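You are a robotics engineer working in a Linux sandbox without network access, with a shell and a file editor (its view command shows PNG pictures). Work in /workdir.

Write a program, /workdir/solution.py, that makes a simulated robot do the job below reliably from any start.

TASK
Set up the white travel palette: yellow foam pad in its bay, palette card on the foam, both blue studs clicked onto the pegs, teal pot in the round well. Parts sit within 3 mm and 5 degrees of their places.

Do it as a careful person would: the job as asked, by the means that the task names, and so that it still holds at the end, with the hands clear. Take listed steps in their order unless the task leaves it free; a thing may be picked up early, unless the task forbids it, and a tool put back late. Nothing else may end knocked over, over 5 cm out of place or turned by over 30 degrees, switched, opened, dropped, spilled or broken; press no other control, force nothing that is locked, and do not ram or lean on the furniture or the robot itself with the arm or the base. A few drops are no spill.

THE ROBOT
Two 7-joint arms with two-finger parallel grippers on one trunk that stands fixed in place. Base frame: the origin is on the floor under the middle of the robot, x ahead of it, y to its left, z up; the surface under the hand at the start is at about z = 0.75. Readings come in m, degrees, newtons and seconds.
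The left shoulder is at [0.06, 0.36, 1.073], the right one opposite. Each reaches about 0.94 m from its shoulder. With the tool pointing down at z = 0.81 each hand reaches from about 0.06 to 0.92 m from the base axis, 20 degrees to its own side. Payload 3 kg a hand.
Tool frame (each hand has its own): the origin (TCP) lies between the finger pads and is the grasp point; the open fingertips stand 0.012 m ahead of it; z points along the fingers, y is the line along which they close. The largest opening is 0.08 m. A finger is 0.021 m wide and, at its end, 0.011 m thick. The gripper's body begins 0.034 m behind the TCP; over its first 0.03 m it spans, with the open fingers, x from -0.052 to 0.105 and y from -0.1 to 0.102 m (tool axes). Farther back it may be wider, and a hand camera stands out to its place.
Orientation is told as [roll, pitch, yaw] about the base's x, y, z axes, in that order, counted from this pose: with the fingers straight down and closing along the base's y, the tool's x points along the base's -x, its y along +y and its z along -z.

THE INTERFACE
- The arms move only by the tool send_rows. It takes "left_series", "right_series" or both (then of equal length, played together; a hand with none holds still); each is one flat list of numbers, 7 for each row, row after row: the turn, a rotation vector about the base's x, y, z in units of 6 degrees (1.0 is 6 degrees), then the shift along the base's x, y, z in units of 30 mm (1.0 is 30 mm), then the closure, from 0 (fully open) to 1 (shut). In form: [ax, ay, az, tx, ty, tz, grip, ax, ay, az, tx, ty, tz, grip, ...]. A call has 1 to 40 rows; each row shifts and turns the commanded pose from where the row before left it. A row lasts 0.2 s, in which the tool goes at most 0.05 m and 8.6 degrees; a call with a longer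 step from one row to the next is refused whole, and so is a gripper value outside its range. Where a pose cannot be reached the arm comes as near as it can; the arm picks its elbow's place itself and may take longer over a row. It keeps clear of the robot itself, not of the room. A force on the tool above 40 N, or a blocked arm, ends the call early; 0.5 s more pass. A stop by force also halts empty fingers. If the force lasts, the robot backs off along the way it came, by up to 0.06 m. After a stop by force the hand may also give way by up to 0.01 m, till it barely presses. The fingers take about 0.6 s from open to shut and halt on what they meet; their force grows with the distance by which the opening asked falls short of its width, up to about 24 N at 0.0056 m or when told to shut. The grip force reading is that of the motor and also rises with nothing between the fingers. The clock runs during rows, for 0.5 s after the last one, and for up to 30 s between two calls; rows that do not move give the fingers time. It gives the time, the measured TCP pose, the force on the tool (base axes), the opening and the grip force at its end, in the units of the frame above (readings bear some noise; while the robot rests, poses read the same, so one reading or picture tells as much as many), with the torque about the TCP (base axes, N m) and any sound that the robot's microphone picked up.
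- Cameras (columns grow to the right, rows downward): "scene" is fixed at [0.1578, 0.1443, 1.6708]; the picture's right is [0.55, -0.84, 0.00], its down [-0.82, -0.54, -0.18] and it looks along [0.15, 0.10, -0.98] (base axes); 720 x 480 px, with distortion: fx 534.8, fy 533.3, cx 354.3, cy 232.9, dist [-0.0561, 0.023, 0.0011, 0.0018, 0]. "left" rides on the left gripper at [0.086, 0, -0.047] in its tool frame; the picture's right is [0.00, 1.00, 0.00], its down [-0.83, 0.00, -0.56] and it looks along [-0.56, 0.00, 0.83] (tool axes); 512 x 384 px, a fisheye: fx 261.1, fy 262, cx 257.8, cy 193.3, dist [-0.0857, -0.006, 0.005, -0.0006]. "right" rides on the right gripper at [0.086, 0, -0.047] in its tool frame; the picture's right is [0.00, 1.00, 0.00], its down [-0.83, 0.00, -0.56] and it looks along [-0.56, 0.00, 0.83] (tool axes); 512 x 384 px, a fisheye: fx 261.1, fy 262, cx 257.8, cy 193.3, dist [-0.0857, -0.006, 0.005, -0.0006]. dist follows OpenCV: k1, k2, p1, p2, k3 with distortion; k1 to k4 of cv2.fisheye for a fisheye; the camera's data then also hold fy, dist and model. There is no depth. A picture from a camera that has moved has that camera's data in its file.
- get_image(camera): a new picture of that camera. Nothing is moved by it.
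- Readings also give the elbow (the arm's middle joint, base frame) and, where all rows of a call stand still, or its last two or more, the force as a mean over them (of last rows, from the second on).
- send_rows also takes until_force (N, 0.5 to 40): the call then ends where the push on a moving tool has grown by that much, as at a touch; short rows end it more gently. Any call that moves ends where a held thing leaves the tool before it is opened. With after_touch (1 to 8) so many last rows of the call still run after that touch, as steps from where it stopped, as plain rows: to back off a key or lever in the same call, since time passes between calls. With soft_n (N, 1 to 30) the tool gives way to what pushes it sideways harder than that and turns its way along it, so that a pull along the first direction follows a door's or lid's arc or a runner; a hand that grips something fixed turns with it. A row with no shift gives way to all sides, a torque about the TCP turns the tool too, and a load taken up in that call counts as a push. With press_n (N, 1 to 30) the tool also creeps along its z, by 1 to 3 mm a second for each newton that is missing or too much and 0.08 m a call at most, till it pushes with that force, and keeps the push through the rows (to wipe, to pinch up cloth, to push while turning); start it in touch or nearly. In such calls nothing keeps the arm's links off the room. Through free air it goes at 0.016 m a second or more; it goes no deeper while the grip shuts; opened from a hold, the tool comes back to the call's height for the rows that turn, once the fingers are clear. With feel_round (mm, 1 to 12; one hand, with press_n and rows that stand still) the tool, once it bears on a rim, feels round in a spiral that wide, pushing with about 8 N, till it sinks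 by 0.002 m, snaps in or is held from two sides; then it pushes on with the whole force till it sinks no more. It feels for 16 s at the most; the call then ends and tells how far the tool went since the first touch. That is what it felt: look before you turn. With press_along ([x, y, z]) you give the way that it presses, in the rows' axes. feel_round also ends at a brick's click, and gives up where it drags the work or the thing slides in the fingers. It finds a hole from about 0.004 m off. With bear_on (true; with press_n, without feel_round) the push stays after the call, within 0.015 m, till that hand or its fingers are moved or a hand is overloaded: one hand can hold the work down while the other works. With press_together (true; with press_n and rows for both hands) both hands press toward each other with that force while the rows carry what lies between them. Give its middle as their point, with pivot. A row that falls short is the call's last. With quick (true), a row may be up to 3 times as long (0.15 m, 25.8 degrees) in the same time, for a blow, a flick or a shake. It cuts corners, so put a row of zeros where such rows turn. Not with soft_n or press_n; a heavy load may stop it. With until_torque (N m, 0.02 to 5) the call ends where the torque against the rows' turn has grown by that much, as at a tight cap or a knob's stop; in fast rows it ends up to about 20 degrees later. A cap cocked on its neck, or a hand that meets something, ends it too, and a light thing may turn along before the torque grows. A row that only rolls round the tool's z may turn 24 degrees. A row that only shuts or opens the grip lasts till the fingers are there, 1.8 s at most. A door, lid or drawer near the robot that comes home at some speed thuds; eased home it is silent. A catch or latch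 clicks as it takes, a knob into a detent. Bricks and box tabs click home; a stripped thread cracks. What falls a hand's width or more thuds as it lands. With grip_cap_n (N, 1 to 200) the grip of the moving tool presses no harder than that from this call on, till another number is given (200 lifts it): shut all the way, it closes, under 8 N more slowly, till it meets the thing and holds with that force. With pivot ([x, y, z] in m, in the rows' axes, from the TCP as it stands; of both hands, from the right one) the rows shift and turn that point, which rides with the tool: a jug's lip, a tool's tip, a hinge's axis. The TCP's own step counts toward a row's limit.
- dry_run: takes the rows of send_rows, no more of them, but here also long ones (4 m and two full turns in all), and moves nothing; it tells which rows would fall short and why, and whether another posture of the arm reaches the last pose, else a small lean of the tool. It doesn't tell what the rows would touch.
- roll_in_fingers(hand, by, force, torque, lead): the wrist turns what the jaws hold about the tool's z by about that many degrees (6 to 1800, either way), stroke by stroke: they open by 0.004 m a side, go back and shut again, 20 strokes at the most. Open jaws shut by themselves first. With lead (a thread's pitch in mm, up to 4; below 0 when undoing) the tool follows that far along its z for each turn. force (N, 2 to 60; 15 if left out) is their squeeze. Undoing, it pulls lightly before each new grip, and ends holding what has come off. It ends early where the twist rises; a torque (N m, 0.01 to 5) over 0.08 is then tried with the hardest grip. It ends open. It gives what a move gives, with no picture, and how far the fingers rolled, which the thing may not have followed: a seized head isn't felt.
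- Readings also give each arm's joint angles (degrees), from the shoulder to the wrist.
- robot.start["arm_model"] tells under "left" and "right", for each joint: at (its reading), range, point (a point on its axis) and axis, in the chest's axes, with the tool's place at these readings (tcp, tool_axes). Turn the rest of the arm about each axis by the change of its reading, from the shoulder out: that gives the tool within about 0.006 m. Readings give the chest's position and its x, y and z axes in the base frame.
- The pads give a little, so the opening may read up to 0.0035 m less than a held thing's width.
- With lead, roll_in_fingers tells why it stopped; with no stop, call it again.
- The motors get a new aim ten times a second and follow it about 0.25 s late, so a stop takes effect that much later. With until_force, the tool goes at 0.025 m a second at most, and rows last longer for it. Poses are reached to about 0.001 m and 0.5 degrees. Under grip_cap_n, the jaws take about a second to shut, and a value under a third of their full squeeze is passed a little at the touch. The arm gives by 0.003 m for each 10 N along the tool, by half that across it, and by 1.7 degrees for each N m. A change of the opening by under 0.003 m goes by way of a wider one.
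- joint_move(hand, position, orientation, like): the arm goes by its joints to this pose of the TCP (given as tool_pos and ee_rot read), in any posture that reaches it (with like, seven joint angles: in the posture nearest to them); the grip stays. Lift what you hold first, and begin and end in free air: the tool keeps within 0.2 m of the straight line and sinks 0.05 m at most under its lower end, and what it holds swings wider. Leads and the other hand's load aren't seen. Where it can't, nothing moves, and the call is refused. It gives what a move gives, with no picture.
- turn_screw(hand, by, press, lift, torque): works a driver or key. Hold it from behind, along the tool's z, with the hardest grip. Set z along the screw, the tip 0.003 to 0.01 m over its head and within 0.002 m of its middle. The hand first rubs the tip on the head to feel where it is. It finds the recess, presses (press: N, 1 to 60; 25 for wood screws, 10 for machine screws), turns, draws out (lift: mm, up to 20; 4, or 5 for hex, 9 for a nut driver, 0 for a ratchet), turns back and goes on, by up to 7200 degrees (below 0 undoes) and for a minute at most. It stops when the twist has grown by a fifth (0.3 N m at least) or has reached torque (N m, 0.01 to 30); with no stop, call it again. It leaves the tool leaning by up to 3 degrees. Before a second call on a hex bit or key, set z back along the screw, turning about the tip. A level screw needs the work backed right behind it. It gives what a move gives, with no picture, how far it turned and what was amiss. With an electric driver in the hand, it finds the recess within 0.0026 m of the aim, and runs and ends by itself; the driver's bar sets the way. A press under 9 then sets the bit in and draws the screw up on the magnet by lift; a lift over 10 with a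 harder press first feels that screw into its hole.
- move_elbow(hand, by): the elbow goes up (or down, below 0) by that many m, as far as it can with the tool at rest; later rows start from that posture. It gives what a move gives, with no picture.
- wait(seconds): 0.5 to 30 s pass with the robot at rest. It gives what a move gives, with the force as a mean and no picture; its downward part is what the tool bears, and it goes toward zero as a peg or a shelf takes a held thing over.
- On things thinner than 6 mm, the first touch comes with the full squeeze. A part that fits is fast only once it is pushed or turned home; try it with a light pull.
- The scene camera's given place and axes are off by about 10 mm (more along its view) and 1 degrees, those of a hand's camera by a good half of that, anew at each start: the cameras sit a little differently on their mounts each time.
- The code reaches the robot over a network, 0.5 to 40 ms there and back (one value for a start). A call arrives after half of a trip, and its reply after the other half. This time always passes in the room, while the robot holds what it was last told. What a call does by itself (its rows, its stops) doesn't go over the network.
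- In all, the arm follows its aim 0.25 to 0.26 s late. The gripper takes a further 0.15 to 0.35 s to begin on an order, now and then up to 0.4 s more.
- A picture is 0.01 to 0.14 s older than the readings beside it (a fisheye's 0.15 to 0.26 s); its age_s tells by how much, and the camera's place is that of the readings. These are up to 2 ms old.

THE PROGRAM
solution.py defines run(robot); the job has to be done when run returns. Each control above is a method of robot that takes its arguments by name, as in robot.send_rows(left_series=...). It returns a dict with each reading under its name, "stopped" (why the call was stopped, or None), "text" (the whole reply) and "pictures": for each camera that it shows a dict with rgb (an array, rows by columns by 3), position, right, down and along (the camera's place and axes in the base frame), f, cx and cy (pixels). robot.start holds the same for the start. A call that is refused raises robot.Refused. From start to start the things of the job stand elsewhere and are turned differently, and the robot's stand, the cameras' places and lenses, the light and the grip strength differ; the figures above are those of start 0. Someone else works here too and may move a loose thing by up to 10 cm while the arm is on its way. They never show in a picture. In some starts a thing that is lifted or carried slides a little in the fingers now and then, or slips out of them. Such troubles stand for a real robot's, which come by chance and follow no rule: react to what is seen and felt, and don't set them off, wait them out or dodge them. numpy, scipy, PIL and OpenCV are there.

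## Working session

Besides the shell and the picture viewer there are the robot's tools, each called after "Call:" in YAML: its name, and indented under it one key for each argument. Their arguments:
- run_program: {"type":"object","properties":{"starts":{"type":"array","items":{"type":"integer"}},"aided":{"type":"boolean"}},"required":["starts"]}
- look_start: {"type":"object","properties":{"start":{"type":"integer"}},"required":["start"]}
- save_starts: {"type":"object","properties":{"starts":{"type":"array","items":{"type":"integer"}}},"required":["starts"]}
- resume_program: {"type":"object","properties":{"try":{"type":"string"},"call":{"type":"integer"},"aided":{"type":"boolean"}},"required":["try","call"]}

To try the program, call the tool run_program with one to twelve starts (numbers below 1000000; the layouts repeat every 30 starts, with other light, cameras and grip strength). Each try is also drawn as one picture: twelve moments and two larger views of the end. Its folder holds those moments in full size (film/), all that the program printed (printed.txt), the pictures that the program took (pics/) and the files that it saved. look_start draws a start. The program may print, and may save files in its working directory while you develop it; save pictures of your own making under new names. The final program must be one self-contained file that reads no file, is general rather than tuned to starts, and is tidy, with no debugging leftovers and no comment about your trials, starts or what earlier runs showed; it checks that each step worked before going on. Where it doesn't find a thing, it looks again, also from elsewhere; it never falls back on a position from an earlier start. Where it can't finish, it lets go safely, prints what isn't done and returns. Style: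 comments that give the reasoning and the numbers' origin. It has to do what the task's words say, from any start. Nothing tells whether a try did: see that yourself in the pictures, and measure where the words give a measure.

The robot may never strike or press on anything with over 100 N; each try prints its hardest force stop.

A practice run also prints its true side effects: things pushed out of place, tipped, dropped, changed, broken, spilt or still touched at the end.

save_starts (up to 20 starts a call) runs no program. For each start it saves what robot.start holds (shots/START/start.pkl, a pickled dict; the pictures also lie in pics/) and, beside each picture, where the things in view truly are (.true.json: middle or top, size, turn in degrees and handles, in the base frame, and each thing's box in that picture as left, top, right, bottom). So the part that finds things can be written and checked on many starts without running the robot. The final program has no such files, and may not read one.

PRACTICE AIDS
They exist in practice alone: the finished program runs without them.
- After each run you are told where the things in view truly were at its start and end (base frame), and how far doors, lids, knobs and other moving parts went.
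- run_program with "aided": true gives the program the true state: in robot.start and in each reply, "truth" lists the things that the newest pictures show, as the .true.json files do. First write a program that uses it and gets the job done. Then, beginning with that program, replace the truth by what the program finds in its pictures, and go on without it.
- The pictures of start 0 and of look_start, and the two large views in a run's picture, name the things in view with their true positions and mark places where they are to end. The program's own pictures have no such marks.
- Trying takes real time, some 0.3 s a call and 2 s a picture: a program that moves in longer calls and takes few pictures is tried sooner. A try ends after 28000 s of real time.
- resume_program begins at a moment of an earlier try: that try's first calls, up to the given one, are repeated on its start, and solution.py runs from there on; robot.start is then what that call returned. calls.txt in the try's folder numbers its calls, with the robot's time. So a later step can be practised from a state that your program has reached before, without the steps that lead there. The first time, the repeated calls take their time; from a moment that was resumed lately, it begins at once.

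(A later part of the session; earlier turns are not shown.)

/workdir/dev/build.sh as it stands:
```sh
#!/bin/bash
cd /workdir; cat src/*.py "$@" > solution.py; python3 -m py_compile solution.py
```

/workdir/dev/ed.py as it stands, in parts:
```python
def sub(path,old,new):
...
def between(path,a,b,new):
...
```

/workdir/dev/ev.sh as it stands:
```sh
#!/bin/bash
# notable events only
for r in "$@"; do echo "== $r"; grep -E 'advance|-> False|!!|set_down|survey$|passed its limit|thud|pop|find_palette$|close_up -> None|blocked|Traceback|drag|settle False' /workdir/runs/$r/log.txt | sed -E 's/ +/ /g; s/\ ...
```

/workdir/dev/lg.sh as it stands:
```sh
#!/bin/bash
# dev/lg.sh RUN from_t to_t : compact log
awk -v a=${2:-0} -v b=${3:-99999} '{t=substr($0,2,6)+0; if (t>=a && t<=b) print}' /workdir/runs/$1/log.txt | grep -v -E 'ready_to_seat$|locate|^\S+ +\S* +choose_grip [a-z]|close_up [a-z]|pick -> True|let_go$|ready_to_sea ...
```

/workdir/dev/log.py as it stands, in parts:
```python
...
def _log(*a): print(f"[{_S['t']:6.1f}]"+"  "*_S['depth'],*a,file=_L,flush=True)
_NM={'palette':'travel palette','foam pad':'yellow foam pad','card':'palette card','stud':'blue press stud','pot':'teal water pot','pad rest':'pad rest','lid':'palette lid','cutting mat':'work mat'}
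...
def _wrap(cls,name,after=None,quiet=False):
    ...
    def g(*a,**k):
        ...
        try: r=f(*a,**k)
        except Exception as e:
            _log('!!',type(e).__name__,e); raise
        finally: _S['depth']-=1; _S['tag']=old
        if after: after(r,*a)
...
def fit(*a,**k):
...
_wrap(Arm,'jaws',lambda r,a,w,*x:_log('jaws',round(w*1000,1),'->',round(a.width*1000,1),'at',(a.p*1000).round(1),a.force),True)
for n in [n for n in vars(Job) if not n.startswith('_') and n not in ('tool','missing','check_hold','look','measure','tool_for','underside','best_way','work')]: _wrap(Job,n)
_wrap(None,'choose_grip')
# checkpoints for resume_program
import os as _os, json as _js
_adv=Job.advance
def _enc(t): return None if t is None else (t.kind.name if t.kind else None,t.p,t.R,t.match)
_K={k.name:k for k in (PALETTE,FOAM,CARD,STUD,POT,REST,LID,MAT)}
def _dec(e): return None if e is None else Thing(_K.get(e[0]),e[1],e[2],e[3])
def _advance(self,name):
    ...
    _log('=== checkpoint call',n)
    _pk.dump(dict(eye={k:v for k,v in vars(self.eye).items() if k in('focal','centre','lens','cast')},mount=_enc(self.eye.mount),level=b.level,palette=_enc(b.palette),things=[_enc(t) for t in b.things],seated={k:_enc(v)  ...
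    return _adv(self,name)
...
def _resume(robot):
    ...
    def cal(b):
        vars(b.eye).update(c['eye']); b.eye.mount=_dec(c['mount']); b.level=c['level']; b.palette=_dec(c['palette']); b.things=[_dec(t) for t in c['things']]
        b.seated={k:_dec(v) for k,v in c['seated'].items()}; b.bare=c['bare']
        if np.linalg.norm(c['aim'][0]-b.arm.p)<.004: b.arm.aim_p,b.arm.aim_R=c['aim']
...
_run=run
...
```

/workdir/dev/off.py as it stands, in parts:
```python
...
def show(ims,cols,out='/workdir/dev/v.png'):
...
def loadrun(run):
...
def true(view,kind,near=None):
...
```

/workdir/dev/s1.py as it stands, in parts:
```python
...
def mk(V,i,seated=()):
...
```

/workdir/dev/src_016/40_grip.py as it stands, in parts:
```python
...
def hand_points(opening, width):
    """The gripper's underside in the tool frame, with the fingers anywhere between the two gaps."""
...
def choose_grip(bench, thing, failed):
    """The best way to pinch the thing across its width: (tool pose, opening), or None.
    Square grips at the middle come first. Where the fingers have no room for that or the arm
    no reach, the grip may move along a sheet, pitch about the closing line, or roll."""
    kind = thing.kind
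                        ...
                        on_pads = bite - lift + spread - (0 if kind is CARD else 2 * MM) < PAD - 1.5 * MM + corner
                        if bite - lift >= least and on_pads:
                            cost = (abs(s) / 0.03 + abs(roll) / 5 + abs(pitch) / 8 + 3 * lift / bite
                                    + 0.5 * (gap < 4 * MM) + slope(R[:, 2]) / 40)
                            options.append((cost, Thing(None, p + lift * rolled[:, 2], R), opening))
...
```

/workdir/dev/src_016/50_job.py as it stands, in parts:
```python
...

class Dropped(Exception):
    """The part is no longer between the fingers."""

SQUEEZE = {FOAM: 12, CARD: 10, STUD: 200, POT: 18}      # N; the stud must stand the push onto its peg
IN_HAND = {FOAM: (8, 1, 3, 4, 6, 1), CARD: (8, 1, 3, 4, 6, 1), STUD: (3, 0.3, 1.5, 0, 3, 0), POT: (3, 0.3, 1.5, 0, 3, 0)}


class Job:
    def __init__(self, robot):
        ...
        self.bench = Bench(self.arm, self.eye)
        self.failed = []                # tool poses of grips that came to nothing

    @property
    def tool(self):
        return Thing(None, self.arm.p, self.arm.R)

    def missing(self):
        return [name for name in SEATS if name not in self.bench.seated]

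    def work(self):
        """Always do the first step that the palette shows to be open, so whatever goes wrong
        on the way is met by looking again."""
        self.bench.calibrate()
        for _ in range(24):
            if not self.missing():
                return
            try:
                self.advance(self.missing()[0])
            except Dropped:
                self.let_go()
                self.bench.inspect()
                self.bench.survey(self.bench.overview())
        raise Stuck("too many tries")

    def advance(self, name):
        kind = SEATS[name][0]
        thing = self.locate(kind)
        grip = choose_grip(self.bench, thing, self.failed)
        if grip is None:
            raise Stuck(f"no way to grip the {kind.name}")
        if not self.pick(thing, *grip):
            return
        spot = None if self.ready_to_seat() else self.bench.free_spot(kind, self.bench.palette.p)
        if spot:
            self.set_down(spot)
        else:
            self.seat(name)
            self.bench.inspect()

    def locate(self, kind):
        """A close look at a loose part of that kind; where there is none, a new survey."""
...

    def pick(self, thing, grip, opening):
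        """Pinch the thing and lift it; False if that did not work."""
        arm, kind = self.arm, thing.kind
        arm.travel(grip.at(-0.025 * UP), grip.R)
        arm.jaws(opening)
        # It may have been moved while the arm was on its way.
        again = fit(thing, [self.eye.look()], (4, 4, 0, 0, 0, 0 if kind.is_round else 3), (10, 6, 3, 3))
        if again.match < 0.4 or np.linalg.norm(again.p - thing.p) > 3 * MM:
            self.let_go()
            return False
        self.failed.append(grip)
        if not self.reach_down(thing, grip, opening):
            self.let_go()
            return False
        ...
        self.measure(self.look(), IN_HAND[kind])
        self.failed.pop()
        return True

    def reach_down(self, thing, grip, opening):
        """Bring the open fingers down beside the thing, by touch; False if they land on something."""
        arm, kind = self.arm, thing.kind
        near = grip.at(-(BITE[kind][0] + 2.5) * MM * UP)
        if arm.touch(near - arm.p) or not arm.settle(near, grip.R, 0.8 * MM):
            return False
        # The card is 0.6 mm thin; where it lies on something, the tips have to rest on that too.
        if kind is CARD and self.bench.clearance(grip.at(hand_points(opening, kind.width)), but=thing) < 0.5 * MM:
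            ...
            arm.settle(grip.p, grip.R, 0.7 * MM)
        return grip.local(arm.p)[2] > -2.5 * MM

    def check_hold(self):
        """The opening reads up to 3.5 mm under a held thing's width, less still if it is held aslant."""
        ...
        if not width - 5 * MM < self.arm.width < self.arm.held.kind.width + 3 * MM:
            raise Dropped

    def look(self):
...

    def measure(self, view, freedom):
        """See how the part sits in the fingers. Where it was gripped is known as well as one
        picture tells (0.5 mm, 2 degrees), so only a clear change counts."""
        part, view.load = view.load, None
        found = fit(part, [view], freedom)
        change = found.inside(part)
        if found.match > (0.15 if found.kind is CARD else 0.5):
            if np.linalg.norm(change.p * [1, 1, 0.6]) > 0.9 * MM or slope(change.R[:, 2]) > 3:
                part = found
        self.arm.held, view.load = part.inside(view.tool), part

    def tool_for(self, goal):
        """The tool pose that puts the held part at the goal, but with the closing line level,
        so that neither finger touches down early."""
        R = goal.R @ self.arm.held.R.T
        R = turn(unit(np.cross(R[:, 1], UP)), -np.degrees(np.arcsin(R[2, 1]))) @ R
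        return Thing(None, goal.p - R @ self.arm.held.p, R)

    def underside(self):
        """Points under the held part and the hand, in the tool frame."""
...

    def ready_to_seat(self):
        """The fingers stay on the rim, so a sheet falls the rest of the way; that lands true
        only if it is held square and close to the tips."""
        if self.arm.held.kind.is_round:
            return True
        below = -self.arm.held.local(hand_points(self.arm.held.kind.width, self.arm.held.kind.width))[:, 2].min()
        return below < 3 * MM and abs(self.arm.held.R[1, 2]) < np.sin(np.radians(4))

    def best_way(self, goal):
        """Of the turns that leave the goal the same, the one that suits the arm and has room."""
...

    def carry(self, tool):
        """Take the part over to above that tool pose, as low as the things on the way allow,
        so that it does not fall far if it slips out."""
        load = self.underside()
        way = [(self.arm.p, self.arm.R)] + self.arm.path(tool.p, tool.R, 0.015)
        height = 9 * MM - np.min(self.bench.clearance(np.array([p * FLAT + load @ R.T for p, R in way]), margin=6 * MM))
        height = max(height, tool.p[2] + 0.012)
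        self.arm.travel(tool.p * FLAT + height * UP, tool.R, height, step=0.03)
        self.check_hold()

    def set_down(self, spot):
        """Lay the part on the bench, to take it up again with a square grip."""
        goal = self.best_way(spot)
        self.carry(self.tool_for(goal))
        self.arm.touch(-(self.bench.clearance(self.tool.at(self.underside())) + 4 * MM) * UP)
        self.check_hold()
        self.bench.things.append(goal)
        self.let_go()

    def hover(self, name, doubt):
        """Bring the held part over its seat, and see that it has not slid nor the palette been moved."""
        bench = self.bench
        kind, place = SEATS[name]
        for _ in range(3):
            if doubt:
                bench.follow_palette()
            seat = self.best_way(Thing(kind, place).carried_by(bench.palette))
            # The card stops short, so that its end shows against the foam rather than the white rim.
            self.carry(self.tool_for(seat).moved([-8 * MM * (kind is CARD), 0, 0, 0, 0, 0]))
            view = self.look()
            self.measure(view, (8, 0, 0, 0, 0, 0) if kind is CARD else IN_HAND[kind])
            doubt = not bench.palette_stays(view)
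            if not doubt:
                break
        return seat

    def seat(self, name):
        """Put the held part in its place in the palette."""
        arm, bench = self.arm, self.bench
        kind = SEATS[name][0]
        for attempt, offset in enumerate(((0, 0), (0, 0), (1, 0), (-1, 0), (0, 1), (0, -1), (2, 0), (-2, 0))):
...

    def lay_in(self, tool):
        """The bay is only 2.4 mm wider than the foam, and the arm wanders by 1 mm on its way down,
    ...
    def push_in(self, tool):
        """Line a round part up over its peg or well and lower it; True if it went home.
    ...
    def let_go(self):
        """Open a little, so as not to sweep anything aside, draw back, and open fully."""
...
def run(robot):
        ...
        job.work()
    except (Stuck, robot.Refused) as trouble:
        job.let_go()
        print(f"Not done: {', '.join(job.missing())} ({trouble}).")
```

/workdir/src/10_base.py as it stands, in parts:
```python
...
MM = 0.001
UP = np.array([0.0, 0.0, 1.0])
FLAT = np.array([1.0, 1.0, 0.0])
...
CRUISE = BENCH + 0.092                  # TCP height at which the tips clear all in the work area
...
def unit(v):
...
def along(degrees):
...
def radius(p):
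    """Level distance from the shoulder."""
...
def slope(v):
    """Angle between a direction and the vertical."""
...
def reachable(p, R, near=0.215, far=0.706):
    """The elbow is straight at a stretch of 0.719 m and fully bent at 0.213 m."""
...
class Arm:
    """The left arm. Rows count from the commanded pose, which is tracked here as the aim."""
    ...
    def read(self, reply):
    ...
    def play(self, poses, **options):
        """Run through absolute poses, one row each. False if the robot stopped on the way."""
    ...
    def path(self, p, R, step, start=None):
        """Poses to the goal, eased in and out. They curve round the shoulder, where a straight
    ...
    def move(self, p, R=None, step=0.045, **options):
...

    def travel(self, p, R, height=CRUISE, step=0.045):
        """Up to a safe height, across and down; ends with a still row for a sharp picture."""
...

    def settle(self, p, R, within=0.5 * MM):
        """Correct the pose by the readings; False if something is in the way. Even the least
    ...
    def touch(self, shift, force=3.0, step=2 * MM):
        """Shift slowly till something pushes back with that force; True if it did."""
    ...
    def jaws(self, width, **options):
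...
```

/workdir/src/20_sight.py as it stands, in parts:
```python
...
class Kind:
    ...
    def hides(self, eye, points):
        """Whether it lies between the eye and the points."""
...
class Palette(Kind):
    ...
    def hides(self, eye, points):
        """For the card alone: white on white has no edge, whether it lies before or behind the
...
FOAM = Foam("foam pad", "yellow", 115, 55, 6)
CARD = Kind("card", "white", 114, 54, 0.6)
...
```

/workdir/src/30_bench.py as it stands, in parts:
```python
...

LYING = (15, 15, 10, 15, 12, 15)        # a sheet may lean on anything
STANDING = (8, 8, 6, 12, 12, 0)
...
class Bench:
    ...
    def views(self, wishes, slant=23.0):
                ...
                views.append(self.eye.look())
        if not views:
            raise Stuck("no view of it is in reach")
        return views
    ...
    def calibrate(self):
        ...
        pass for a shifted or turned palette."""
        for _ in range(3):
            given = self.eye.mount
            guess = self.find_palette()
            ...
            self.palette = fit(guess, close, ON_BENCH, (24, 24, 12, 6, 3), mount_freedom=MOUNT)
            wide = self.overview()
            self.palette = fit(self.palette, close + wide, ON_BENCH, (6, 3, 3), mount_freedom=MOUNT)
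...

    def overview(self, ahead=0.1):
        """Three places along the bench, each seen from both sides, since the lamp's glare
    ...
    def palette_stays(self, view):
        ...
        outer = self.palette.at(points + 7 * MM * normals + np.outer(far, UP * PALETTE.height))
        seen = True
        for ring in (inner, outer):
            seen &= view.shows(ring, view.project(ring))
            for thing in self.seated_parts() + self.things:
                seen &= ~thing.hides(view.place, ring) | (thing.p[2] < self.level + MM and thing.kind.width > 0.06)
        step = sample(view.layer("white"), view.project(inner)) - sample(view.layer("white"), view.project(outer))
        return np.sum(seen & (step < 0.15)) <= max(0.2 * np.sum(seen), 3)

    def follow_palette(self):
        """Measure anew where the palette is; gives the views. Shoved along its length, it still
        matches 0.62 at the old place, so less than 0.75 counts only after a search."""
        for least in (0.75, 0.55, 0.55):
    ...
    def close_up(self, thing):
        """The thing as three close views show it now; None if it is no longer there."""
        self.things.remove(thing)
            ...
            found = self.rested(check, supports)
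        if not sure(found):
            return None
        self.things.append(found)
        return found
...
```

```bash
cd /workdir && cat > /tmp/e.py <<'E'
exec(open('/workdir/dev/ed.py').read())
f='src/10_base.py'
between(f,"    def travel(self, p, R","    def settle(",'''    def route(self, stops, step):
        """Poses from the present aim through all the stops."""
        poses = [(self.aim_p, self.aim_R)]
        for stop in stops:
            poses += self.path(*stop, step, start=poses[-1])
        return poses[1:]

    def travel(self, p, R, height=CRUISE, step=0.045, via=()):
        """Up to a safe height, across and down; ends with a still row for a sharp picture."""
        stops = [(q * FLAT + height * UP, axes) for q, axes in via]
        if self.aim_p[2] < height:
            stops.insert(0, (self.aim_p * FLAT + height * UP, self.aim_R))
        if p[2] < height:
            stops.append((p * FLAT + height * UP, R))
        poses = self.route(stops + [(p, R)], step)
        return self.play(poses + poses[-1:])

''')
f='src/40_grip.py'
sub(f,'''                        if bite - lift >= least and on_pads:
                            cost = (abs(s) / 0.03 + abs(roll) / 5 + abs(pitch) / 8 + 3 * lift / bite
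                                    + 0.5 * (gap < 4 * MM) + slope(R[:, 2]) / 40)''','''                        if bite - lift > -1.2 * MM and on_pads:
                            cost = (abs(s) / 0.03 + abs(roll) / 5 + abs(pitch) / 8 + 3 * lift / bite
                                    + 0.5 * (gap < 4 * MM) + slope(R[:, 2]) / 40 + 8 * (bite - lift < least))''')
sub(f,'''may move along a sheet, pitch about the closing line, or roll."""''','''may move along a sheet, pitch about the closing line, or roll. Last
    come grips with too little bite: they miss a sheet half sunk in the bay, but push it in."""''')
f='src/30_bench.py'
sub(f,"    def overview(self, ahead=0.1):","    def overview(self, ahead):")
sub(f,"wide = self.overview()","wide = self.overview(0.1)")
sub(f,'''        if not views:
            raise Stuck("no view of it is in reach")''','''        if not views:
            raise Lost''')
sub(f,'''LYING = (''','''class Lost(Exception):
    """A thing is not where it was thought to be, on the bench or in the fingers."""


LYING = (''')
f='src/50_job.py'
between(f,"class Dropped(Exception):","SQUEEZE = ","")
between(f,"IN_HAND = ","class Job:",'''# How far a part may have slid or turned in the fingers, as a freedom for the fit.
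IN_HAND = {FOAM: (8, 1, 3, 4, 6, 1), CARD: (8, 1, 3, 4, 6, 1), STUD: (3, 0.3, 3, 0, 3, 0), POT: (3, 0.3, 3, 0, 3, 0)}
# How far the fingertips may reach below a part's underside (mm) when it is seated. They stay on
# the rim: a sheet falls the rest of the way, and lands true only from close above.
OVERHANG = {FOAM: 3, CARD: 3, STUD: -0.5, POT: -10}


''')
between(f,"        self.failed = []   ","    def pick(self",'''        self.failed = []                # tool poses of grips that came to nothing
        self.doubted = np.zeros(3)      # where the palette was when it last seemed to have moved

    @property
    def tool(self):
        return Thing(None, self.arm.p, self.arm.R)

    def missing(self):
        return [name for name in SEATS if name not in self.bench.seated]

    def loose_parts(self):
        """Those known that would do for the next step, the nearest first."""
        return sorted(self.bench.parts(SEATS[self.missing()[0]][0]), key=lambda t: radius(t.p))

    def work(self):
        """Always do the first step that the palette shows to be open, so whatever goes wrong
        on the way is met by looking again."""
        self.bench.calibrate()
        for _ in range(24):
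            if not self.missing():
                return
            try:
                self.advance(self.missing()[0])
            except Lost:
                self.let_go()
                self.search()
        raise Stuck("too many tries")

    def search(self):
        """Look at everything anew; while the next part does not show, also from other places."""
        for ahead in (0.1, 0.2, 0.0):
            close = self.bench.inspect()
            self.bench.survey(self.bench.overview(ahead), close)
            if not self.missing() or self.loose_parts():
                return
        raise Stuck("the next part is not to be found")

    def advance(self, name):
        """Pick up the part for that seat and put it there, or down again for a better grip."""
        if not self.loose_parts():
            raise Lost
        thing = self.bench.close_up(self.loose_parts()[0])
        grip = choose_grip(self.bench, thing, self.failed)
        if grip is None:
            raise Stuck(f"there is no way to grip the {thing.kind.name}")
        self.pick(thing, *grip)
        if not self.ready_to_seat():
            self.set_down()
        elif self.seat(name):
            self.bench.inspect()
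        else:
            self.set_down()
            raise Lost

''')
between(f,"    def pick(self","        for _ in range(3):\n            # A tip",'''    def pick(self, thing, grip, opening):
        """Pinch the thing and lift it."""
        arm, kind = self.arm, thing.kind
        arm.travel(grip.at(-0.025 * UP), grip.R)
        arm.jaws(opening)
        # It may have been moved while the arm was on its way. A card on the palette shows too little to tell.
        again = fit(thing, [self.eye.look()], (4, 4, 0, 0, 0, 0 if kind.is_round else 3), (10, 6, 3, 3), self.bench.screens(thing))
        if again.match < 0.4 or np.linalg.norm(again.p - thing.p) > 4 * MM:
            if kind is not CARD or self.bench.palette.top(thing.p) < 0:
                raise Lost
        self.failed.append(grip)
        self.reach_down(thing, grip, opening)
''')
sub(f,"        self.failed.pop()\n        return True\n","        self.failed.pop()\n")
sub(f,'''by touch; False if they land on something."""''','''by touch, in case they land on something."""''')
sub(f,'''0.8 * MM):
            return False
        # The card is''','''0.8 * MM):
            raise Lost
        # The card is''')
sub(f,"        return grip.local(arm.p)[2] > -2.5 * MM\n","        if grip.local(arm.p)[2] < -2.5 * MM:\n            raise Lost\n")
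sub(f,"            raise Dropped\n","            raise Lost\n")
between(f,"    def measure(self","    def tool_for(",'''    def measure(self, view, freedom):
        """See how the part sits in the fingers. Where it was gripped is known better than one
        picture tells (0.5 mm and 2 degrees for a sheet, twice that for a small part), so only
        a clear change counts."""
        part, view.load = view.load, None
        found = fit(part, [view], freedom)
        if found.match > (0.15 if part.kind is CARD else 0.5):
            pinch = part.local(view.tool.p) * [1, 0, 0] + UP * part.kind.height / 2
            shift = part.local(found.at(pinch)) - pinch
            twist = Rot.from_matrix(part.R.T @ found.R).as_rotvec()
            doubt = 2 if part.kind.is_round else 1
            shift *= abs(shift) > doubt * np.array([0.9, 0.9, 1.2]) * MM
            R = part.R @ Rot.from_rotvec(twist * (abs(twist) > doubt * np.radians(2.5))).as_matrix()
            part = Thing(part.kind, part.at(pinch + shift) - R @ pinch, R)
        self.arm.held, view.load = part.inside(view.tool), part

''')
between(f,"    def ready_to_seat(self):","    def best_way(",'''    def ready_to_seat(self):
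        """Whether the part is held square enough, and close enough to the tips."""
        held = self.arm.held
        overhang = -held.local(hand_points(held.kind.width, held.kind.width))[:, 2].min()
        return overhang < OVERHANG[held.kind] * MM and abs(held.R[1, 2]) < np.sin(np.radians(4))

''')
between(f,"    def carry(self, tool):","    def lay_in(",'''    def carry(self, tool):
        """Take the part over to above that tool pose: low, and round the things on the bench
        rather than over them, so that it comes to no harm if it slips out."""
        arm, bench, load = self.arm, self.bench, self.underside()

        def heights(via):
            """For each pose on the way, the lowest at which the TCP could pass there."""
            way = [(arm.p, arm.R)] + arm.route(via + [(tool.p, tool.R)], 0.015)
            return -bench.clearance(np.array([p * FLAT + load @ R.T for p, R in way]), margin=8 * MM)

        floor = bench.level - (load @ tool.R.T)[:, 2].min()
        direct = arm.path(tool.p, tool.R, 0.015)
        aside = unit(np.cross(UP, tool.p - arm.p))
        detours = [(p + shift * aside, R) for p, R in direct[2:-2:len(direct) // 4 + 1] for shift in np.arange(-0.12, 0.13, 0.04)]
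        vias = [[]] + [[(p, R)] for p, R in detours if reachable(p, R, 0.24, 0.69) and bench.amid(p)]
        via = min(vias, key=lambda via: np.sum(1 + ((heights(via) - floor) / 0.01) ** 2))
        # The pot is the tallest loose thing, and someone may have put it in the way.
        least = floor + (STUD if arm.held.kind is POT else POT).height + 6 * MM
        height = max(heights(via).max() + 9 * MM, least, tool.p[2] + 0.012)
        arm.travel(tool.p * FLAT + height * UP, tool.R, height, 0.03, via)
        self.check_hold()

    def set_down(self):
        """Lay the part on a bare place of the bench, or failing that, on what is under it."""
        arm, bench = self.arm, self.bench
        for _ in range(4):
            spot = bench.free_spot(arm.held.kind, bench.palette.p)
            if spot:
                spot = self.best_way(spot)
                self.carry(self.tool_for(spot))
            if self.lower() < 4 * MM or not spot:
                break
            bench.bare &= spot.top(GRID, 0.02) < 0      # something has been put there
        self.check_hold()
        bench.things.append(arm.held.carried_by(self.tool))
        self.let_go()

    def lower(self):
        """Lower the part till it touches; gives how far above the bench that was."""
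        def gap():
            return self.tool.at(self.underside())[:, 2].min() - self.bench.level

        self.arm.touch(-(gap() + 4 * MM) * UP)
        return gap()

    def hover(self, seat):
        """Bring the held part over its seat and see whether it has slid; False if the palette
        seems to have been moved. If it was doubted before at this very place, it has not."""
        kind, palette = seat.kind, self.bench.palette
        # The card stops short, so that its end shows against the foam rather than the white rim.
        self.carry(self.tool_for(seat).moved([-8 * MM * (kind is CARD), 0, 0, 0, 0, 0]))
        view = self.look()
        self.measure(view, (8, 0, 0, 0, 0, 0) if kind is CARD else IN_HAND[kind])
        if self.bench.palette_stays(view) or np.linalg.norm(palette.p - self.doubted) < 3 * MM:
            return True
        self.doubted = palette.p
        return False

    def seat(self, name):
        """Put the held part in its place in the palette and let go; False if it is still held."""
        kind, place = SEATS[name]
        seat = self.best_way(Thing(kind, place).carried_by(self.bench.palette))
        if not self.hover(seat):
            return False
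        # A stud finds its peg from about 1 mm off, and most doubt lies along the tool's x.
        for offset in ((0, 0), (1, 0), (-1, 0), (0, 1), (0, -1), (2, 0), (-2, 0)):
            tool = self.tool_for(seat)
            tool.p += 1.4 * MM * (tool.R[:, :2] @ offset) * FLAT
            if self.push_in(tool) if kind.is_round else self.lay_in(tool):
                self.bench.things.append(self.arm.held.carried_by(self.tool))
                self.let_go()
                return True
            self.arm.move(self.arm.aim_p + 6 * MM * UP)
        return False

''')
sub(f,'''    except (Stuck, robot.Refused) as trouble:
        job.let_go()
''','''    except (Stuck, Lost, robot.Refused) as trouble:
        if job.arm.held:
            job.lower()
        job.let_go()
''')
f='src/30_bench.py'
sub(f,'''as three close views show it now; None if it is no longer there."""''','''as three close views show it now."""''')
sub(f,'''        if not sure(found):
            return None
        self.things.append(found)''','''        if not sure(found):
            raise Lost
        self.things.append(found)''')
sub(f,'''            raise Lost
        return views
''','''            raise Lost("no view is in reach")
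        return views
''')
sub('dev/log.py',"'underside','best_way','work')]","'underside','best_way','work','loose_parts')]")
sub('dev/log.py',"bare=b.bare,","bare=b.bare,relief=b.relief,")
sub('dev/log.py',"b.bare=c['bare']","b.bare=c['bare']; b.relief=c['relief']")
sub('dev/log.py',"        except Exception as e:\n            _log('!!',type(e).__name__,e); raise","        except Exception as e:\n            if not hasattr(e,'told'): e.told=1; _log('!!',type(e).__name__,'in',name,e)\n            raise")
sub('dev/log.py',"_wrap(None,'choose_grip')","_wrap(None,'choose_grip')\n_trv=Arm.travel\ndef _travel(s,p,R,height=CRUISE,step=.045,via=()):\n    if _S['tag']=='carry': _log('height',round(height*1000),'via',[(q[:2]*1000).round() for q,_ in via])\n    return _trv(s,p,R,height,step,via)\nArm.travel=_travel")
E
python3 /tmp/e.py && dev/build.sh && cat > dev/s4.py <<'E'
__name__='x'
exec(open('/workdir/dev/s1.py').read())
import os
for run in sorted(r for r in os.listdir('/workdir/runs') if r[:3] in('015','016')):
    V=loadrun(run); o=[]
    for i,v in enumerate(V):
        if v.tag=='hover':
            n=[k for k in SEATS if SEATS[k][0] is v.load.kind]
            b=mk(V,i); 
            if b.palette is None: continue
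            well=[a for a in v.truth if a['name']=='travel palette'][0]
            if v.load.kind is POT: b.seated={k:Thing(*SEATS[k]) for k in list(SEATS)[:4]}
            r=[]
            for d in ([0,0,0],[.012,0,0],[-.012,0,0],[0,.012,0],[0,-.012,0],[.05,0,0],[-.05,0,0],[0,.05,0]):
                p=b.palette; b.palette=p.moved(np.r_[d,0,0,0]); r.append('+' if b.palette_stays(v) else '-'); b.palette=p
            o.append(v.load.kind.name[0]+''.join(r))
    print(run,*o)
E
python3 dev/s4.py
```

```text
015_start20
015_start36
015_start39
015_start44
016_start60 f+++--+-- c+++--+-- s+++---+- s+------- p+-+---+- p+-+-+-+-
016_start61
016_start62 f+----+-- c+-+--++- s++---+-+ s+++---+- p+++--+-- p+++--+--
016_start63 f++---+-- c+-+--+-- c+-+--+-- c+-+--+-- s++---+-- s+++---+- p+++--+-- p++---+-- p++---+--
016_start65 f+-+--+-- c+-+---+- c+-----+- c++----+- s++---+-+ s+++---+- s+++---+- s+++---+- s+++---+- p+++--+--
016_start68 f+----+--
```

```bash
cd /workdir && cat > /tmp/e.py <<'E'
exec(open('/workdir/dev/ed.py').read())
f='src/30_bench.py'
between(f,"        seen = True\n","    def follow_palette",'''        seen = True
        for ring in (inner, outer):
            seen &= view.shows(ring, view.project(ring))
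            for thing in self.things + self.parts(STUD, seated=True):
                if thing.kind in SEATED_KINDS:
                    seen &= ~thing.hides(view.place, ring)
        step = sample(view.layer("white"), view.project(inner)) - sample(view.layer("white"), view.project(outer))
        sides = [seen & (normals @ along(yaw) > 0.5) for yaw in (0, 90, 180, 270)]
        return not any(np.sum(side & (step < 0.15)) > max(np.sum(side) / 3, 2) for side in sides)

'''.replace('''            for thing in self.things + self.parts(STUD, seated=True):
                if thing.kind in SEATED_KINDS:
                    seen &= ~thing.hides(view.place, ring)
''','''            for stud in self.parts(STUD, seated=True):
                seen &= ~stud.hides(view.place, ring)
'''))
E
python3 /tmp/e.py; python3 dev/s4.py | tail -6
cat > dev/d1.py <<'E'


# ======== dev: deliberate drops to practise the recovery ========
_DROPS = eval(open('/workdir/dev/drops.txt').read())
def experiment(robot):
    key = round(robot.start['left_tool_pos'][0]*1e4) + round(robot.start['left_tool_pos'][1]*1e4)
    rng = np.random.default_rng(key + _DROPS.get('seed', 0))
    left = dict(_DROPS['n'])
    hover = Job.hover
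    def dropping(self, seat):
        k = seat.kind.name
        if left.get(k, 0) > 0:
            left[k] -= 1
            size = _DROPS['size'][k]
            d = rng.uniform(-1, 1, 3) * size
            where = seat.moved([0, 0, 0, 0, 0, np.radians(d[2])]); where.p = where.p + self.bench.palette.R @ [d[0]*MM, d[1]*MM, 0]
            self.carry(self.tool_for(where))
            _log('DROP', k, d.round(0))
            self.arm.jaws(seat.kind.width + 0.02)
            self.arm.held = None
            self.arm.move(self.arm.aim_p * FLAT + CRUISE * UP)
            self.eye.look()
            a = [a for a in _S['truth'] if a['name'] == _NM[k]]
            if a:
                a = min(a, key=lambda a: np.linalg.norm(np.array(a['centre']) - where.p))
                _log('LANDED', k, (self.bench.palette.local(np.array(a['centre']))*1000).round(0), 'tilt', a['tilt'], a['foot_top_z'])
            else: _log('LANDED out of view')
            raise Lost
        return hover(self, seat)
    Job.hover = dropping
    _run(robot)
E
cat > dev/drops.txt <<'E'
dict(seed=0,n={'foam pad':2,'card':2,'stud':4,'pot':2},size={'foam pad':(25,35,25),'card':(25,35,25),'stud':(22,40,0),'pot':(25,40,0)})
E
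sed -i 's/advance|-> False|!!|set_down|survey\$|/advance|-> False|!!|set_down$|search$|LANDED|shove |right_up |/; s/ | cut -c1-60/ | cut -c1-75/' dev/ev.sh; sed -i 's/range(24)/range(30)/' src/50_job.py; dev/build.sh dev/d1.py dev/log.py
```

```text
016_start60 f+++--+-- c+++--+-- s+++---+- s+------- p+-+---+- p+-+-+-+-
016_start61
016_start62 f+----+-- c+-+--++- s++---+-+ s+++----- p++---+-- p+----+--
016_start63 f++---+-- c+-+--+-- c+-+--+-- c+-+--+-- s++---+-- s+++---+- p++---+-- p+----+-- p++---+--
016_start65 f+-+-+++- c+-+---+- c+-----+- c++---++- s++---+-+ s+++---+- s+++---+- s+++---+- s+++---+- p+++--+--
016_start68 f+----+--
```

Call:
run_program:
  starts: [20,44,39,68]
  aided: true

```text
start 20: the program ran to its end; ended at 2962 s after 2128 calls; force stops 0; side effects: none; picture: runs/017_start20/film.png
truly, at the start (base frame, m): travel palette middle [0.59, 0.219, 0.761], turned -81.0 degrees; yellow foam pad middle [0.72, 0.288, 0.753], turned 2.0 degrees; palette card middle [0.61, 0.455, 0.764], turned 107.0 degrees; teal water pot middle [0.58, 0.033, 0.765], turned -133.0 degrees; blue press stud middle [0.706, 0.141, 0.757], turned -91.0 degrees; blue press stud middle [0.744, 0.363, 0.757], turned -66.0 degrees; round battlement middle [0.44, 0.628, 0.749], turned 0.0 degrees; blue capped turret middle [0.364, 0.69, 0.761], turned 0.0 degrees; short castle wall middle [0.442, 0.728, 0.761], turned 94.0 degrees; pad rest middle [0.636, 0.414, 0.757], turned -98.0 degrees; gate pier middle [0.368, 0.76, 0.767], turned 7.0 degrees; model barrel middle [0.828, -0.012, 0.77], turned -90.0 degrees; castle base middle [0.19, 0.695, 0.752], turned 0.0 degrees; model crate middle [0.85, -0.085, 0.767], turned -78.0 degrees
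truly, at the end (base frame, m): 
truly, parts that move: top desk drawer unit drawer slides from 0 (shut) to 315 (open) mm: 0 at the start, 0 to 0 on the way, 0 at the end; second desk drawer unit drawer slides from 0 (shut) to 315 (open) mm: 0 at the start, 0 to 0 on the way, 0 at the end; third desk drawer unit drawer slides from 0 (shut) to 315 (open) mm: 0 at the start, 0 to 0 on the way, 0 at the end
Not done: stud on the outer peg, stud on the inner peg, pot in the well (too many tries).
pictures 449 robot s 2961.5 real s 3913

start 44: the program ran to its end; ended at 1673 s after 1025 calls; force stops 0; side effects: none; picture: runs/017_start44/film.png
truly, at the start (base frame, m): travel palette middle [0.64, 0.186, 0.761], turned -95.0 degrees; yellow foam pad middle [0.805, 0.362, 0.761], turned 169.0 degrees; palette card middle [0.733, 0.486, 0.758], turned 46.0 degrees; teal water pot middle [0.78, 0.271, 0.765], turned -128.0 degrees; blue press stud middle [0.558, 0.38, 0.757], turned -26.0 degrees; blue press stud middle [0.778, 0.188, 0.757], turned 105.0 degrees; round battlement middle [0.44, 0.628, 0.749], turned 0.0 degrees; model barrel middle [0.828, -0.012, 0.77], turned -90.0 degrees; pad rest middle [0.663, 0.394, 0.757], turned -85.0 degrees; blue capped turret middle [0.364, 0.69, 0.761], turned 0.0 degrees; model crate middle [0.85, -0.085, 0.767], turned -78.0 degrees; short castle wall middle [0.442, 0.728, 0.761], turned 94.0 degrees; model altar middle [0.865, 0.09, 0.766], turned -118.0 degrees; gate pier middle [0.368, 0.76, 0.767], turned 7.0 degrees; work mat middle [0.895, 0.01, 0.751], turned -90.0 degrees; bottle cap middle [0.845, -0.265, 0.808], turned -82.0 degrees
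truly, at the end (base frame, m): travel palette middle [0.64, 0.186, 0.761], turned -95.0 degrees; yellow foam pad middle [0.642, 0.208, 0.761], turned 85.0 degrees; palette card middle [0.642, 0.208, 0.764], turned -95.0 degrees; teal water pot middle [0.626, 0.105, 0.776], turned -138.0 degrees; blue press stud middle [0.648, 0.272, 0.772], turned -52.0 degrees; blue press stud middle [0.636, 0.144, 0.772], turned 101.0 degrees; model barrel middle [0.828, -0.012, 0.77], turned -90.0 degrees; model crate middle [0.85, -0.085, 0.767], turned -78.0 degrees; model altar middle [0.865, 0.09, 0.766], turned -118.0 degrees; model wall middle [0.925, 0.012, 0.77], turned -66.0 degrees; work mat middle [0.895, 0.01, 0.751], turned -90.0 degrees; model tower middle [0.955, 0.105, 0.788], turned -90.0 degrees; model pillar middle [0.96, -0.075, 0.779], turned -65.0 degrees; bottle cap middle [0.845, -0.265, 0.808], turned -82.0 degrees; light flesh paint bottle middle [0.845, -0.265, 0.784], turned -82.0 degrees
truly, parts that move: top desk drawer unit drawer slides from 0 (shut) to 315 (open) mm: 0 at the start, 0 to 0 on the way, 0 at the end; second desk drawer unit drawer slides from 0 (shut) to 315 (open) mm: 0 at the start, 0 to 0 on the way, 0 at the end; third desk drawer unit drawer slides from 0 (shut) to 315 (open) mm: 0 at the start, 0 to 0 on the way, 0 at the end
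Not done: pot in the well (too many tries).
pictures 401 robot s 1672.9 real s 2077

start 39: the program ran to its end; ended at 1937 s after 1054 calls; force stops 0; side effects: none; picture: runs/017_start39/film.png
truly, at the start (base frame, m): travel palette middle [0.602, 0.209, 0.761], turned -82.0 degrees; yellow foam pad middle [0.703, 0.486, 0.767], turned 112.0 degrees; palette card middle [0.761, 0.422, 0.763], turned -168.0 degrees; teal water pot middle [0.73, 0.182, 0.765], turned 46.0 degrees; blue press stud middle [0.738, 0.311, 0.757], turned -12.0 degrees; blue press stud middle [0.657, 0.348, 0.757], turned 22.0 degrees; round battlement middle [0.44, 0.678, 0.749], turned 0.0 degrees; pad rest middle [0.655, 0.451, 0.757], turned -95.0 degrees; model barrel middle [0.828, 0.038, 0.77], turned -90.0 degrees; blue capped turret middle [0.364, 0.74, 0.761], turned 0.0 degrees; model crate middle [0.85, -0.035, 0.767], turned -78.0 degrees; short castle wall middle [0.442, 0.778, 0.761], turned 94.0 degrees; model altar middle [0.865, 0.14, 0.766], turned -118.0 degrees; gate pier middle [0.368, 0.81, 0.767], turned 7.0 degrees; bottle cap middle [0.845, -0.215, 0.808], turned -82.0 degrees; work mat middle [0.895, 0.06, 0.751], turned -90.0 degrees
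truly, at the end (base frame, m): travel palette middle [0.602, 0.209, 0.761], turned -82.0 degrees; yellow foam pad middle [0.599, 0.23, 0.761], turned 98.0 degrees; palette card middle [0.599, 0.231, 0.764], turned 98.0 degrees; teal water pot middle [0.73, 0.182, 0.765], turned 46.0 degrees; blue press stud middle [0.738, 0.311, 0.757], turned -12.0 degrees; blue press stud middle [0.583, 0.307, 0.772], turned -37.0 degrees; model barrel middle [0.828, 0.038, 0.77], turned -90.0 degrees; model crate middle [0.85, -0.035, 0.767], turned -78.0 degrees; model altar middle [0.865, 0.14, 0.766], turned -118.0 degrees; work mat middle [0.895, 0.06, 0.751], turned -90.0 degrees; model wall middle [0.925, 0.062, 0.77], turned -66.0 degrees; model pillar middle [0.96, -0.025, 0.779], turned -65.0 degrees; model tower middle [0.955, 0.155, 0.788], turned -90.0 degrees; bottle cap middle [0.845, -0.215, 0.808], turned -82.0 degrees; light flesh paint bottle middle [0.845, -0.215, 0.784], turned -82.0 degrees
truly, parts that move: top desk drawer unit drawer slides from 0 (shut) to 315 (open) mm: 0 at the start, 0 to 0 on the way, 0 at the end; second desk drawer unit drawer slides from 0 (shut) to 315 (open) mm: 0 at the start, 0 to 0 on the way, 0 at the end; third desk drawer unit drawer slides from 0 (shut) to 315 (open) mm: 0 at the start, 0 to 0 on the way, 0 at the end
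Not done: stud on the outer peg, stud on the inner peg, pot in the well (too many tries).
pictures 430 robot s 1936.8 real s 2334

start 68: the program ran to its end; ended at 1704 s after 990 calls; force stops 0; side effects: none; picture: runs/017_start68/film.png
truly, at the start (base frame, m): travel palette middle [0.624, 0.167, 0.761], turned -88.0 degrees; yellow foam pad middle [0.811, 0.372, 0.761], turned -85.0 degrees; palette card middle [0.736, 0.142, 0.75], turned -119.0 degrees; teal water pot middle [0.578, -0.03, 0.765], turned -168.0 degrees; blue press stud middle [0.54, 0.241, 0.757], turned -32.0 degrees; blue press stud middle [0.745, 0.263, 0.757], turned 160.0 degrees; round battlement middle [0.44, 0.578, 0.749], turned 0.0 degrees; pad rest middle [0.65, 0.342, 0.757], turned -90.0 degrees; blue capped turret middle [0.364, 0.64, 0.761], turned 0.0 degrees; short castle wall middle [0.442, 0.678, 0.761], turned 94.0 degrees; gate pier middle [0.368, 0.71, 0.767], turned 7.0 degrees; model barrel middle [0.828, -0.062, 0.77], turned -90.0 degrees; castle base middle [0.19, 0.645, 0.752], turned 0.0 degrees
truly, at the end (base frame, m): travel palette middle [0.623, 0.167, 0.761], turned -88.0 degrees; yellow foam pad middle [0.622, 0.189, 0.761], turned -88.0 degrees; palette card middle [0.623, 0.188, 0.764], turned -88.0 degrees; teal water pot middle [0.624, 0.09, 0.777], turned -113.0 degrees; blue press stud middle [0.62, 0.253, 0.772], turned 86.0 degrees; blue press stud middle [0.624, 0.125, 0.772], turned 162.0 degrees; model barrel middle [0.828, -0.062, 0.77], turned -90.0 degrees; model altar middle [0.865, 0.04, 0.766], turned -118.0 degrees; model crate middle [0.85, -0.135, 0.767], turned -78.0 degrees; work mat middle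 [0.895, -0.04, 0.751], turned -90.0 degrees; model wall middle [0.925, -0.038, 0.77], turned -66.0 degrees; model tower middle [0.955, 0.055, 0.788], turned -90.0 degrees; model pillar middle [0.96, -0.125, 0.779], turned -65.0 degrees; bottle cap middle [0.845, -0.315, 0.808], turned -82.0 degrees; light flesh paint bottle middle [0.845, -0.315, 0.784], turned -82.0 degrees
truly, parts that move: top desk drawer unit drawer slides from 0 (shut) to 315 (open) mm: 0 at the start, 0 to 0 on the way, 0 at the end; second desk drawer unit drawer slides from 0 (shut) to 315 (open) mm: 0 at the start, 0 to 0 on the way, 0 at the end; third desk drawer unit drawer slides from 0 (shut) to 315 (open) mm: 0 at the start, 0 to 0 on the way, 0 at the end
Not done: pot in the well (too many tries).
pictures 381 robot s 1703.8 real s 2062
```

```bash
cd /workdir; cat > dev/ev.sh <<'E'
#!/bin/bash
# notable events only
for r in "$@"; do echo "== $r"; grep -E 'advance [a-z]|(hover|push_in|seat|palette_stays) -> False|!!|set_down$|LANDED|shove [a-z]|right_up [a-z]|passed its limit|thud|pop|find_palette$|blocked|Traceback|settle False|left the tool' /workdir/runs/$r/log.txt | sed -E 's/ +/ /g; s/\[ /[/g; s/advance (foam|card|pot).*/\1/; s/advance stud on the (.....).*/\1/; s/ -> False/-/; s/!! Lost in /!/; s/\* stopped.*left the tool.*/SLIP/; s/^\[([0-9]+)\.[0-9]\] (foam|card|pot|outer|inner)$/\1:\2/; s/^\[[0-9.]+\] //; s/LANDED [a-z ]*/@/; s/\. / /g; s/\.\]/]/; s/ \[0\.7[0-9]*, 0\.[0-9]*\]//' | cut -c1-60 | tr '\n' ' ' | sed -E 's/ +/ /g' | cut -c1-${W:-900}; echo; done
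E
dev/ev.sh 017_start20 017_start44 017_start39 017_start68
```

```text
== 017_start20
find_palette 58:foam @[-35 16 22] tilt 9 !seat 125:foam @[2 7 21] tilt 7 !seat 195:foam 275:card @[-1 31 16] tilt 13 !seat 340:card @[-26 13 15] tilt 0 !seat 484:card ready_to_seat- set_down 537:card 589:outer @[-68 -21 22] tilt 0 !seat 657:outer @[-78 -32 22] tilt 0 !seat 721:outer @[-73 -11 22] tilt 0 !seat 787:outer @[-147 24 7] tilt 180 !seat 853:outer !reach_down 907:outer !reach_down 960:outer !reach_down 1018:outer push_in- push_in- push_in- push_in- push_in- push_in- push_in- seat- set_down !advance 1151:outer push_in- push_in- push_in- push_in- push_in- push_in- push_in- seat- set_down !advance 1282:outer push_in- push_in- push_in- push_in- push_in- push_in- push_in- seat- set_down !advance 1411:outer push_in- push_in- push_in- push_in- push_in- push_in- push_in- seat- set_down !advance 1534:outer push_in- push_in- push_in- push_in- push_in- push_in- push_in- seat- set_down !adv

== 017_start44
find_palette 57:foam @[-16 14 18] tilt 0 !seat 123:foam @[-38 -4 21] tilt 7 !seat 193:foam 263:card @[-44 -6 19] tilt 5 !seat 324:card @[-10 21 19] tilt 13 !seat 394:card ready_to_seat- set_down 439:card 495:outer @[-148 -26 7] tilt 180 !seat 558:outer @[-154 11 7] tilt 0 !seat 625:outer @[-94 -81 7] tilt 180 !seat 690:outer @[-98 -74 7] tilt 0 !seat 754:outer 808:inner 859:pot @[82 -7 26] tilt 57 !seat 922:pot !close_up 964:pot !close_up 1005:pot !close_up find_palette 1120:pot !close_up 1161:pot !close_up 1201:pot !close_up 1245:pot !close_up 1286:pot !close_up 1328:pot !close_up 1372:pot !close_up 1414:pot !close_up 1457:pot !close_up 1499:pot !close_up 1540:pot !close_up 1581:pot !close_up 1624:pot !close_up 

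== 017_start39
find_palette 57:foam @[-36 -21 21] tilt 13 !seat find_palette 202:foam @[-23 -14 18] tilt 0 !seat 338:foam 414:card @[-42 -7 19] tilt 5 !seat 478:card ready_to_seat- set_down 526:card @[-21 13 15] tilt 0 !seat 591:card ready_to_seat- set_down 645:card SLIP !carry 709:card !pick 777:card 840:outer @[-90 -12 26] tilt 23 !seat 902:outer @[-100 -5 22] tilt 0 !seat 971:outer !pick 1025:outer !pick 1077:outer !pick 1130:outer !pick 1183:outer !pick 1237:outer !pick 1291:outer !pick 1344:outer !pick 1398:outer !pick 1450:outer !pick 1503:outer !pick 1556:outer !pick 1608:outer !pick 1661:outer !pick 1713:outer !pick 1767:outer !pick 1822:outer !pick 1875:outer !pick 

== 017_start68
find_palette 58:foam ready_to_seat- set_down 106:foam @[-46 -19 22] tilt 13 !seat find_palette 188:foam @[-23 -24 18] tilt 0 !seat 257:foam 330:card SLIP !carry 394:card @[6 -9 19] tilt 9 !seat 466:card ready_to_seat- set_down 518:card palette_stays- hover- seat- set_down !advance 590:card 648:outer @[-75 19 22] tilt 0 !seat 711:outer @[-74 -8 25] tilt 21 !seat 774:outer @[-94 1 27] tilt 32 !seat 838:outer @[-68 2 22] tilt 0 !seat 904:outer 958:inner 1009:pot @[77 -2 27] tilt 44 !seat 1069:pot !pick 1124:pot !close_up 1166:pot !close_up 1207:pot !close_up 1249:pot !close_up 1292:pot !close_up 1334:pot !close_up 1377:pot !close_up 1420:pot !close_up 1463:pot !close_up 1507:pot !pick 1559:pot !pick 1613:pot !close_up 1656:pot !close_up 
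```

```bash
cd /workdir
dev/lg.sh 017_start39 971 1000 | head -8; dev/lg.sh 017_start20 853 1020 | grep -E 'close_up|choose|touch|pictures' | head -24; dev/lg.sh 017_start44 922 965 | head; dev/lg.sh 017_start68 1069 1140 | head -20 | grep -E 'pictur|pot'
```

```text
[971.2] pictures 190 .. 195
[971.2] survey
[971.2] stud[737. 312.2 750.3] y0.1 p-4.0 r4.2 m0.93 ERR[-0.6 0.7 0.2] 0.0
[971.2] stud[584. 303.5 769.2] y5.0 p8.1 r-53.7 m0.65 ERR[-0. 2.1 1.3] 0.0
[971.2] pot[729.4 185.7 749.5] y0.1 p-1.2 r7.8 m0.73 ERR[-0.3 1.6 -0.6] 0.0
[971.2] pad rest[654.8 451.6 750.1] y175.5 m0.88
[971.2] lid[901.4 403.8 750.1] y86.2 m0.63
[971.2] cutting mat[890. 65. 750.1] y91.9 m0.65 ERR[-5. 5. 0.6] 1.9
[853.0] pictures 166 .. 171
[868.5] pictures 172 .. 174
[868.5] close_up -> stud[590.8 368.3 750.1] y0.1 m0.80 ERR[-0.2 0.3 0.1] 0.0
[868.5] choose_grip -> (tool[590.8 368.3 766.2] yaw -105 lean 10.0 st 0.464, 36.0)
[878.1] * touch [592.8 369.7 777.6] [0. -0.6 0.5] w 36.2
[891.2] pictures 176 .. 178
[907.9] pictures 179 .. 184
[923.9] pictures 185 .. 187
[923.9] close_up -> stud[591. 368.1 750.1] y-0.1 m0.82 ERR[-0. 0.1 0.1] 0.0
[923.9] choose_grip -> (tool[591. 368.1 766.9] yaw 75 lean 15.0 st 0.470, 36.0)
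[932.1] * touch [592.3 372.3 778.4] [0.4 -0.8 0.1] w 35.8
[944.4] pictures 189 .. 191
[960.9] pictures 192 .. 197
[976.2] pictures 198 .. 200
[976.2] close_up -> stud[591. 368. 750.1] y0.0 m0.81 ERR[0. 0. 0.1] 0.0
[976.2] choose_grip -> (tool[591. 368. 769.6] yaw -90 lean 20.0 st 0.460, 36.0)
[989.1] * touch [591.8 371.2 778.7] [0.4 -0.1 0.9] w 36.2
[1002.8] pictures 202 .. 204
[1018.9] pictures 205 .. 210
[922.9] pictures 181 .. 186
[922.9] survey
[922.9] pot[620.8 94.5 761.4] y-3.1 p-22.4 r-24.0 m0.49 ERR[0.3 -4.2 -2.2] 0.0
[922.9] pad rest[662.4 393.8 749.9] y4.5 m0.93 ERR[-0.6 -0.2 -0.1] -0.5
[922.9] lid[935.9 361.6 749.9] y89.1 m0.62
[922.9] cutting mat[890. 15. 749.9] y91.9 m0.69 ERR[-5. 5. 0.4] 1.9
[922.9] === checkpoint call 563
[922.9] advance pot in the well
[937.4] pictures 187 .. 189
[937.4] !! Lost in close_up 
[1069.6] pictures 204 .. 209
[1069.6] pot[616.8 91.7 757. ] y1.7 p-18.5 r13.3 m0.68 ERR[-2.5 -1.8 -6.2] 0.0
[1069.6] advance pot in the well
[1084.5] pictures 210 .. 212
[1084.5] close_up -> pot[622.7 96.5 764.8] y-0.9 p-11.6 r30.0 m0.44 ERR[1.2 -1.2 0.4] 0.0
[1093.2] picture 213
[1093.2] fit pot[621.8 98. 765.9] y-0.9 p-11.6 r30.0 m0.31 ERR[0.3 0.3 1.6] 0.0
[1107.6] pictures 214 .. 216
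[1107.6] fit pot[625.3 87.2 756.7] y-88.1 m0.30 ERR[1.3 -2.8 -5.3] 0.0
```

```bash
cd /workdir && cat > dev/r6.py <<'E'
exec(open('/workdir/dev/off.py').read())
ims=[]
for run,kind,idx,near in (('017_start20',STUD,(172,173,174,175),[.59,.368,.76]),('017_start39',STUD,(196,197,198,199),[.584,.3,.77]),('017_start44',POT,(187,188,189,182),[.62,.1,.77]),('017_start68',POT,(210,211,212,213),[.62,.1,.77])):
    V=loadrun(run)
    for i in idx:
        v=V[i]; t=true(v,kind,near)
        im=cv2.resize(v.rgb.astype(np.uint8),None,fx=2.5,fy=2.5,interpolation=cv2.INTER_CUBIC)
        c=((v.project(t.middle)+.5)*2.5); ims.append(cv2.getRectSubPix(im,(300,250),tuple(map(float,c))))
show(ims,4)
E
python3 dev/r6.py;  dev/lg.sh 017_start39 975 1000 | head -8
```

```text
[987.0] pictures 196 .. 198
[987.0] close_up -> stud[583.6 303.7 767.7] y1.7 p4.1 r-33.8 m0.69 ERR[0.1 0.6 1.5] 0.0
[987.0] choose_grip -> (tool[582.5 311.7 779.7] yaw -45 lean 34.1 st 0.439, 36.0)
[995.1] picture 199
[995.1] fit stud[582.6 302. 768.7] y1.7 p4.1 r-33.8 m0.31 ERR[-0.9 -1.1 2.5] 0.0
[995.1] !! Lost in pick 
[997.9] search
```

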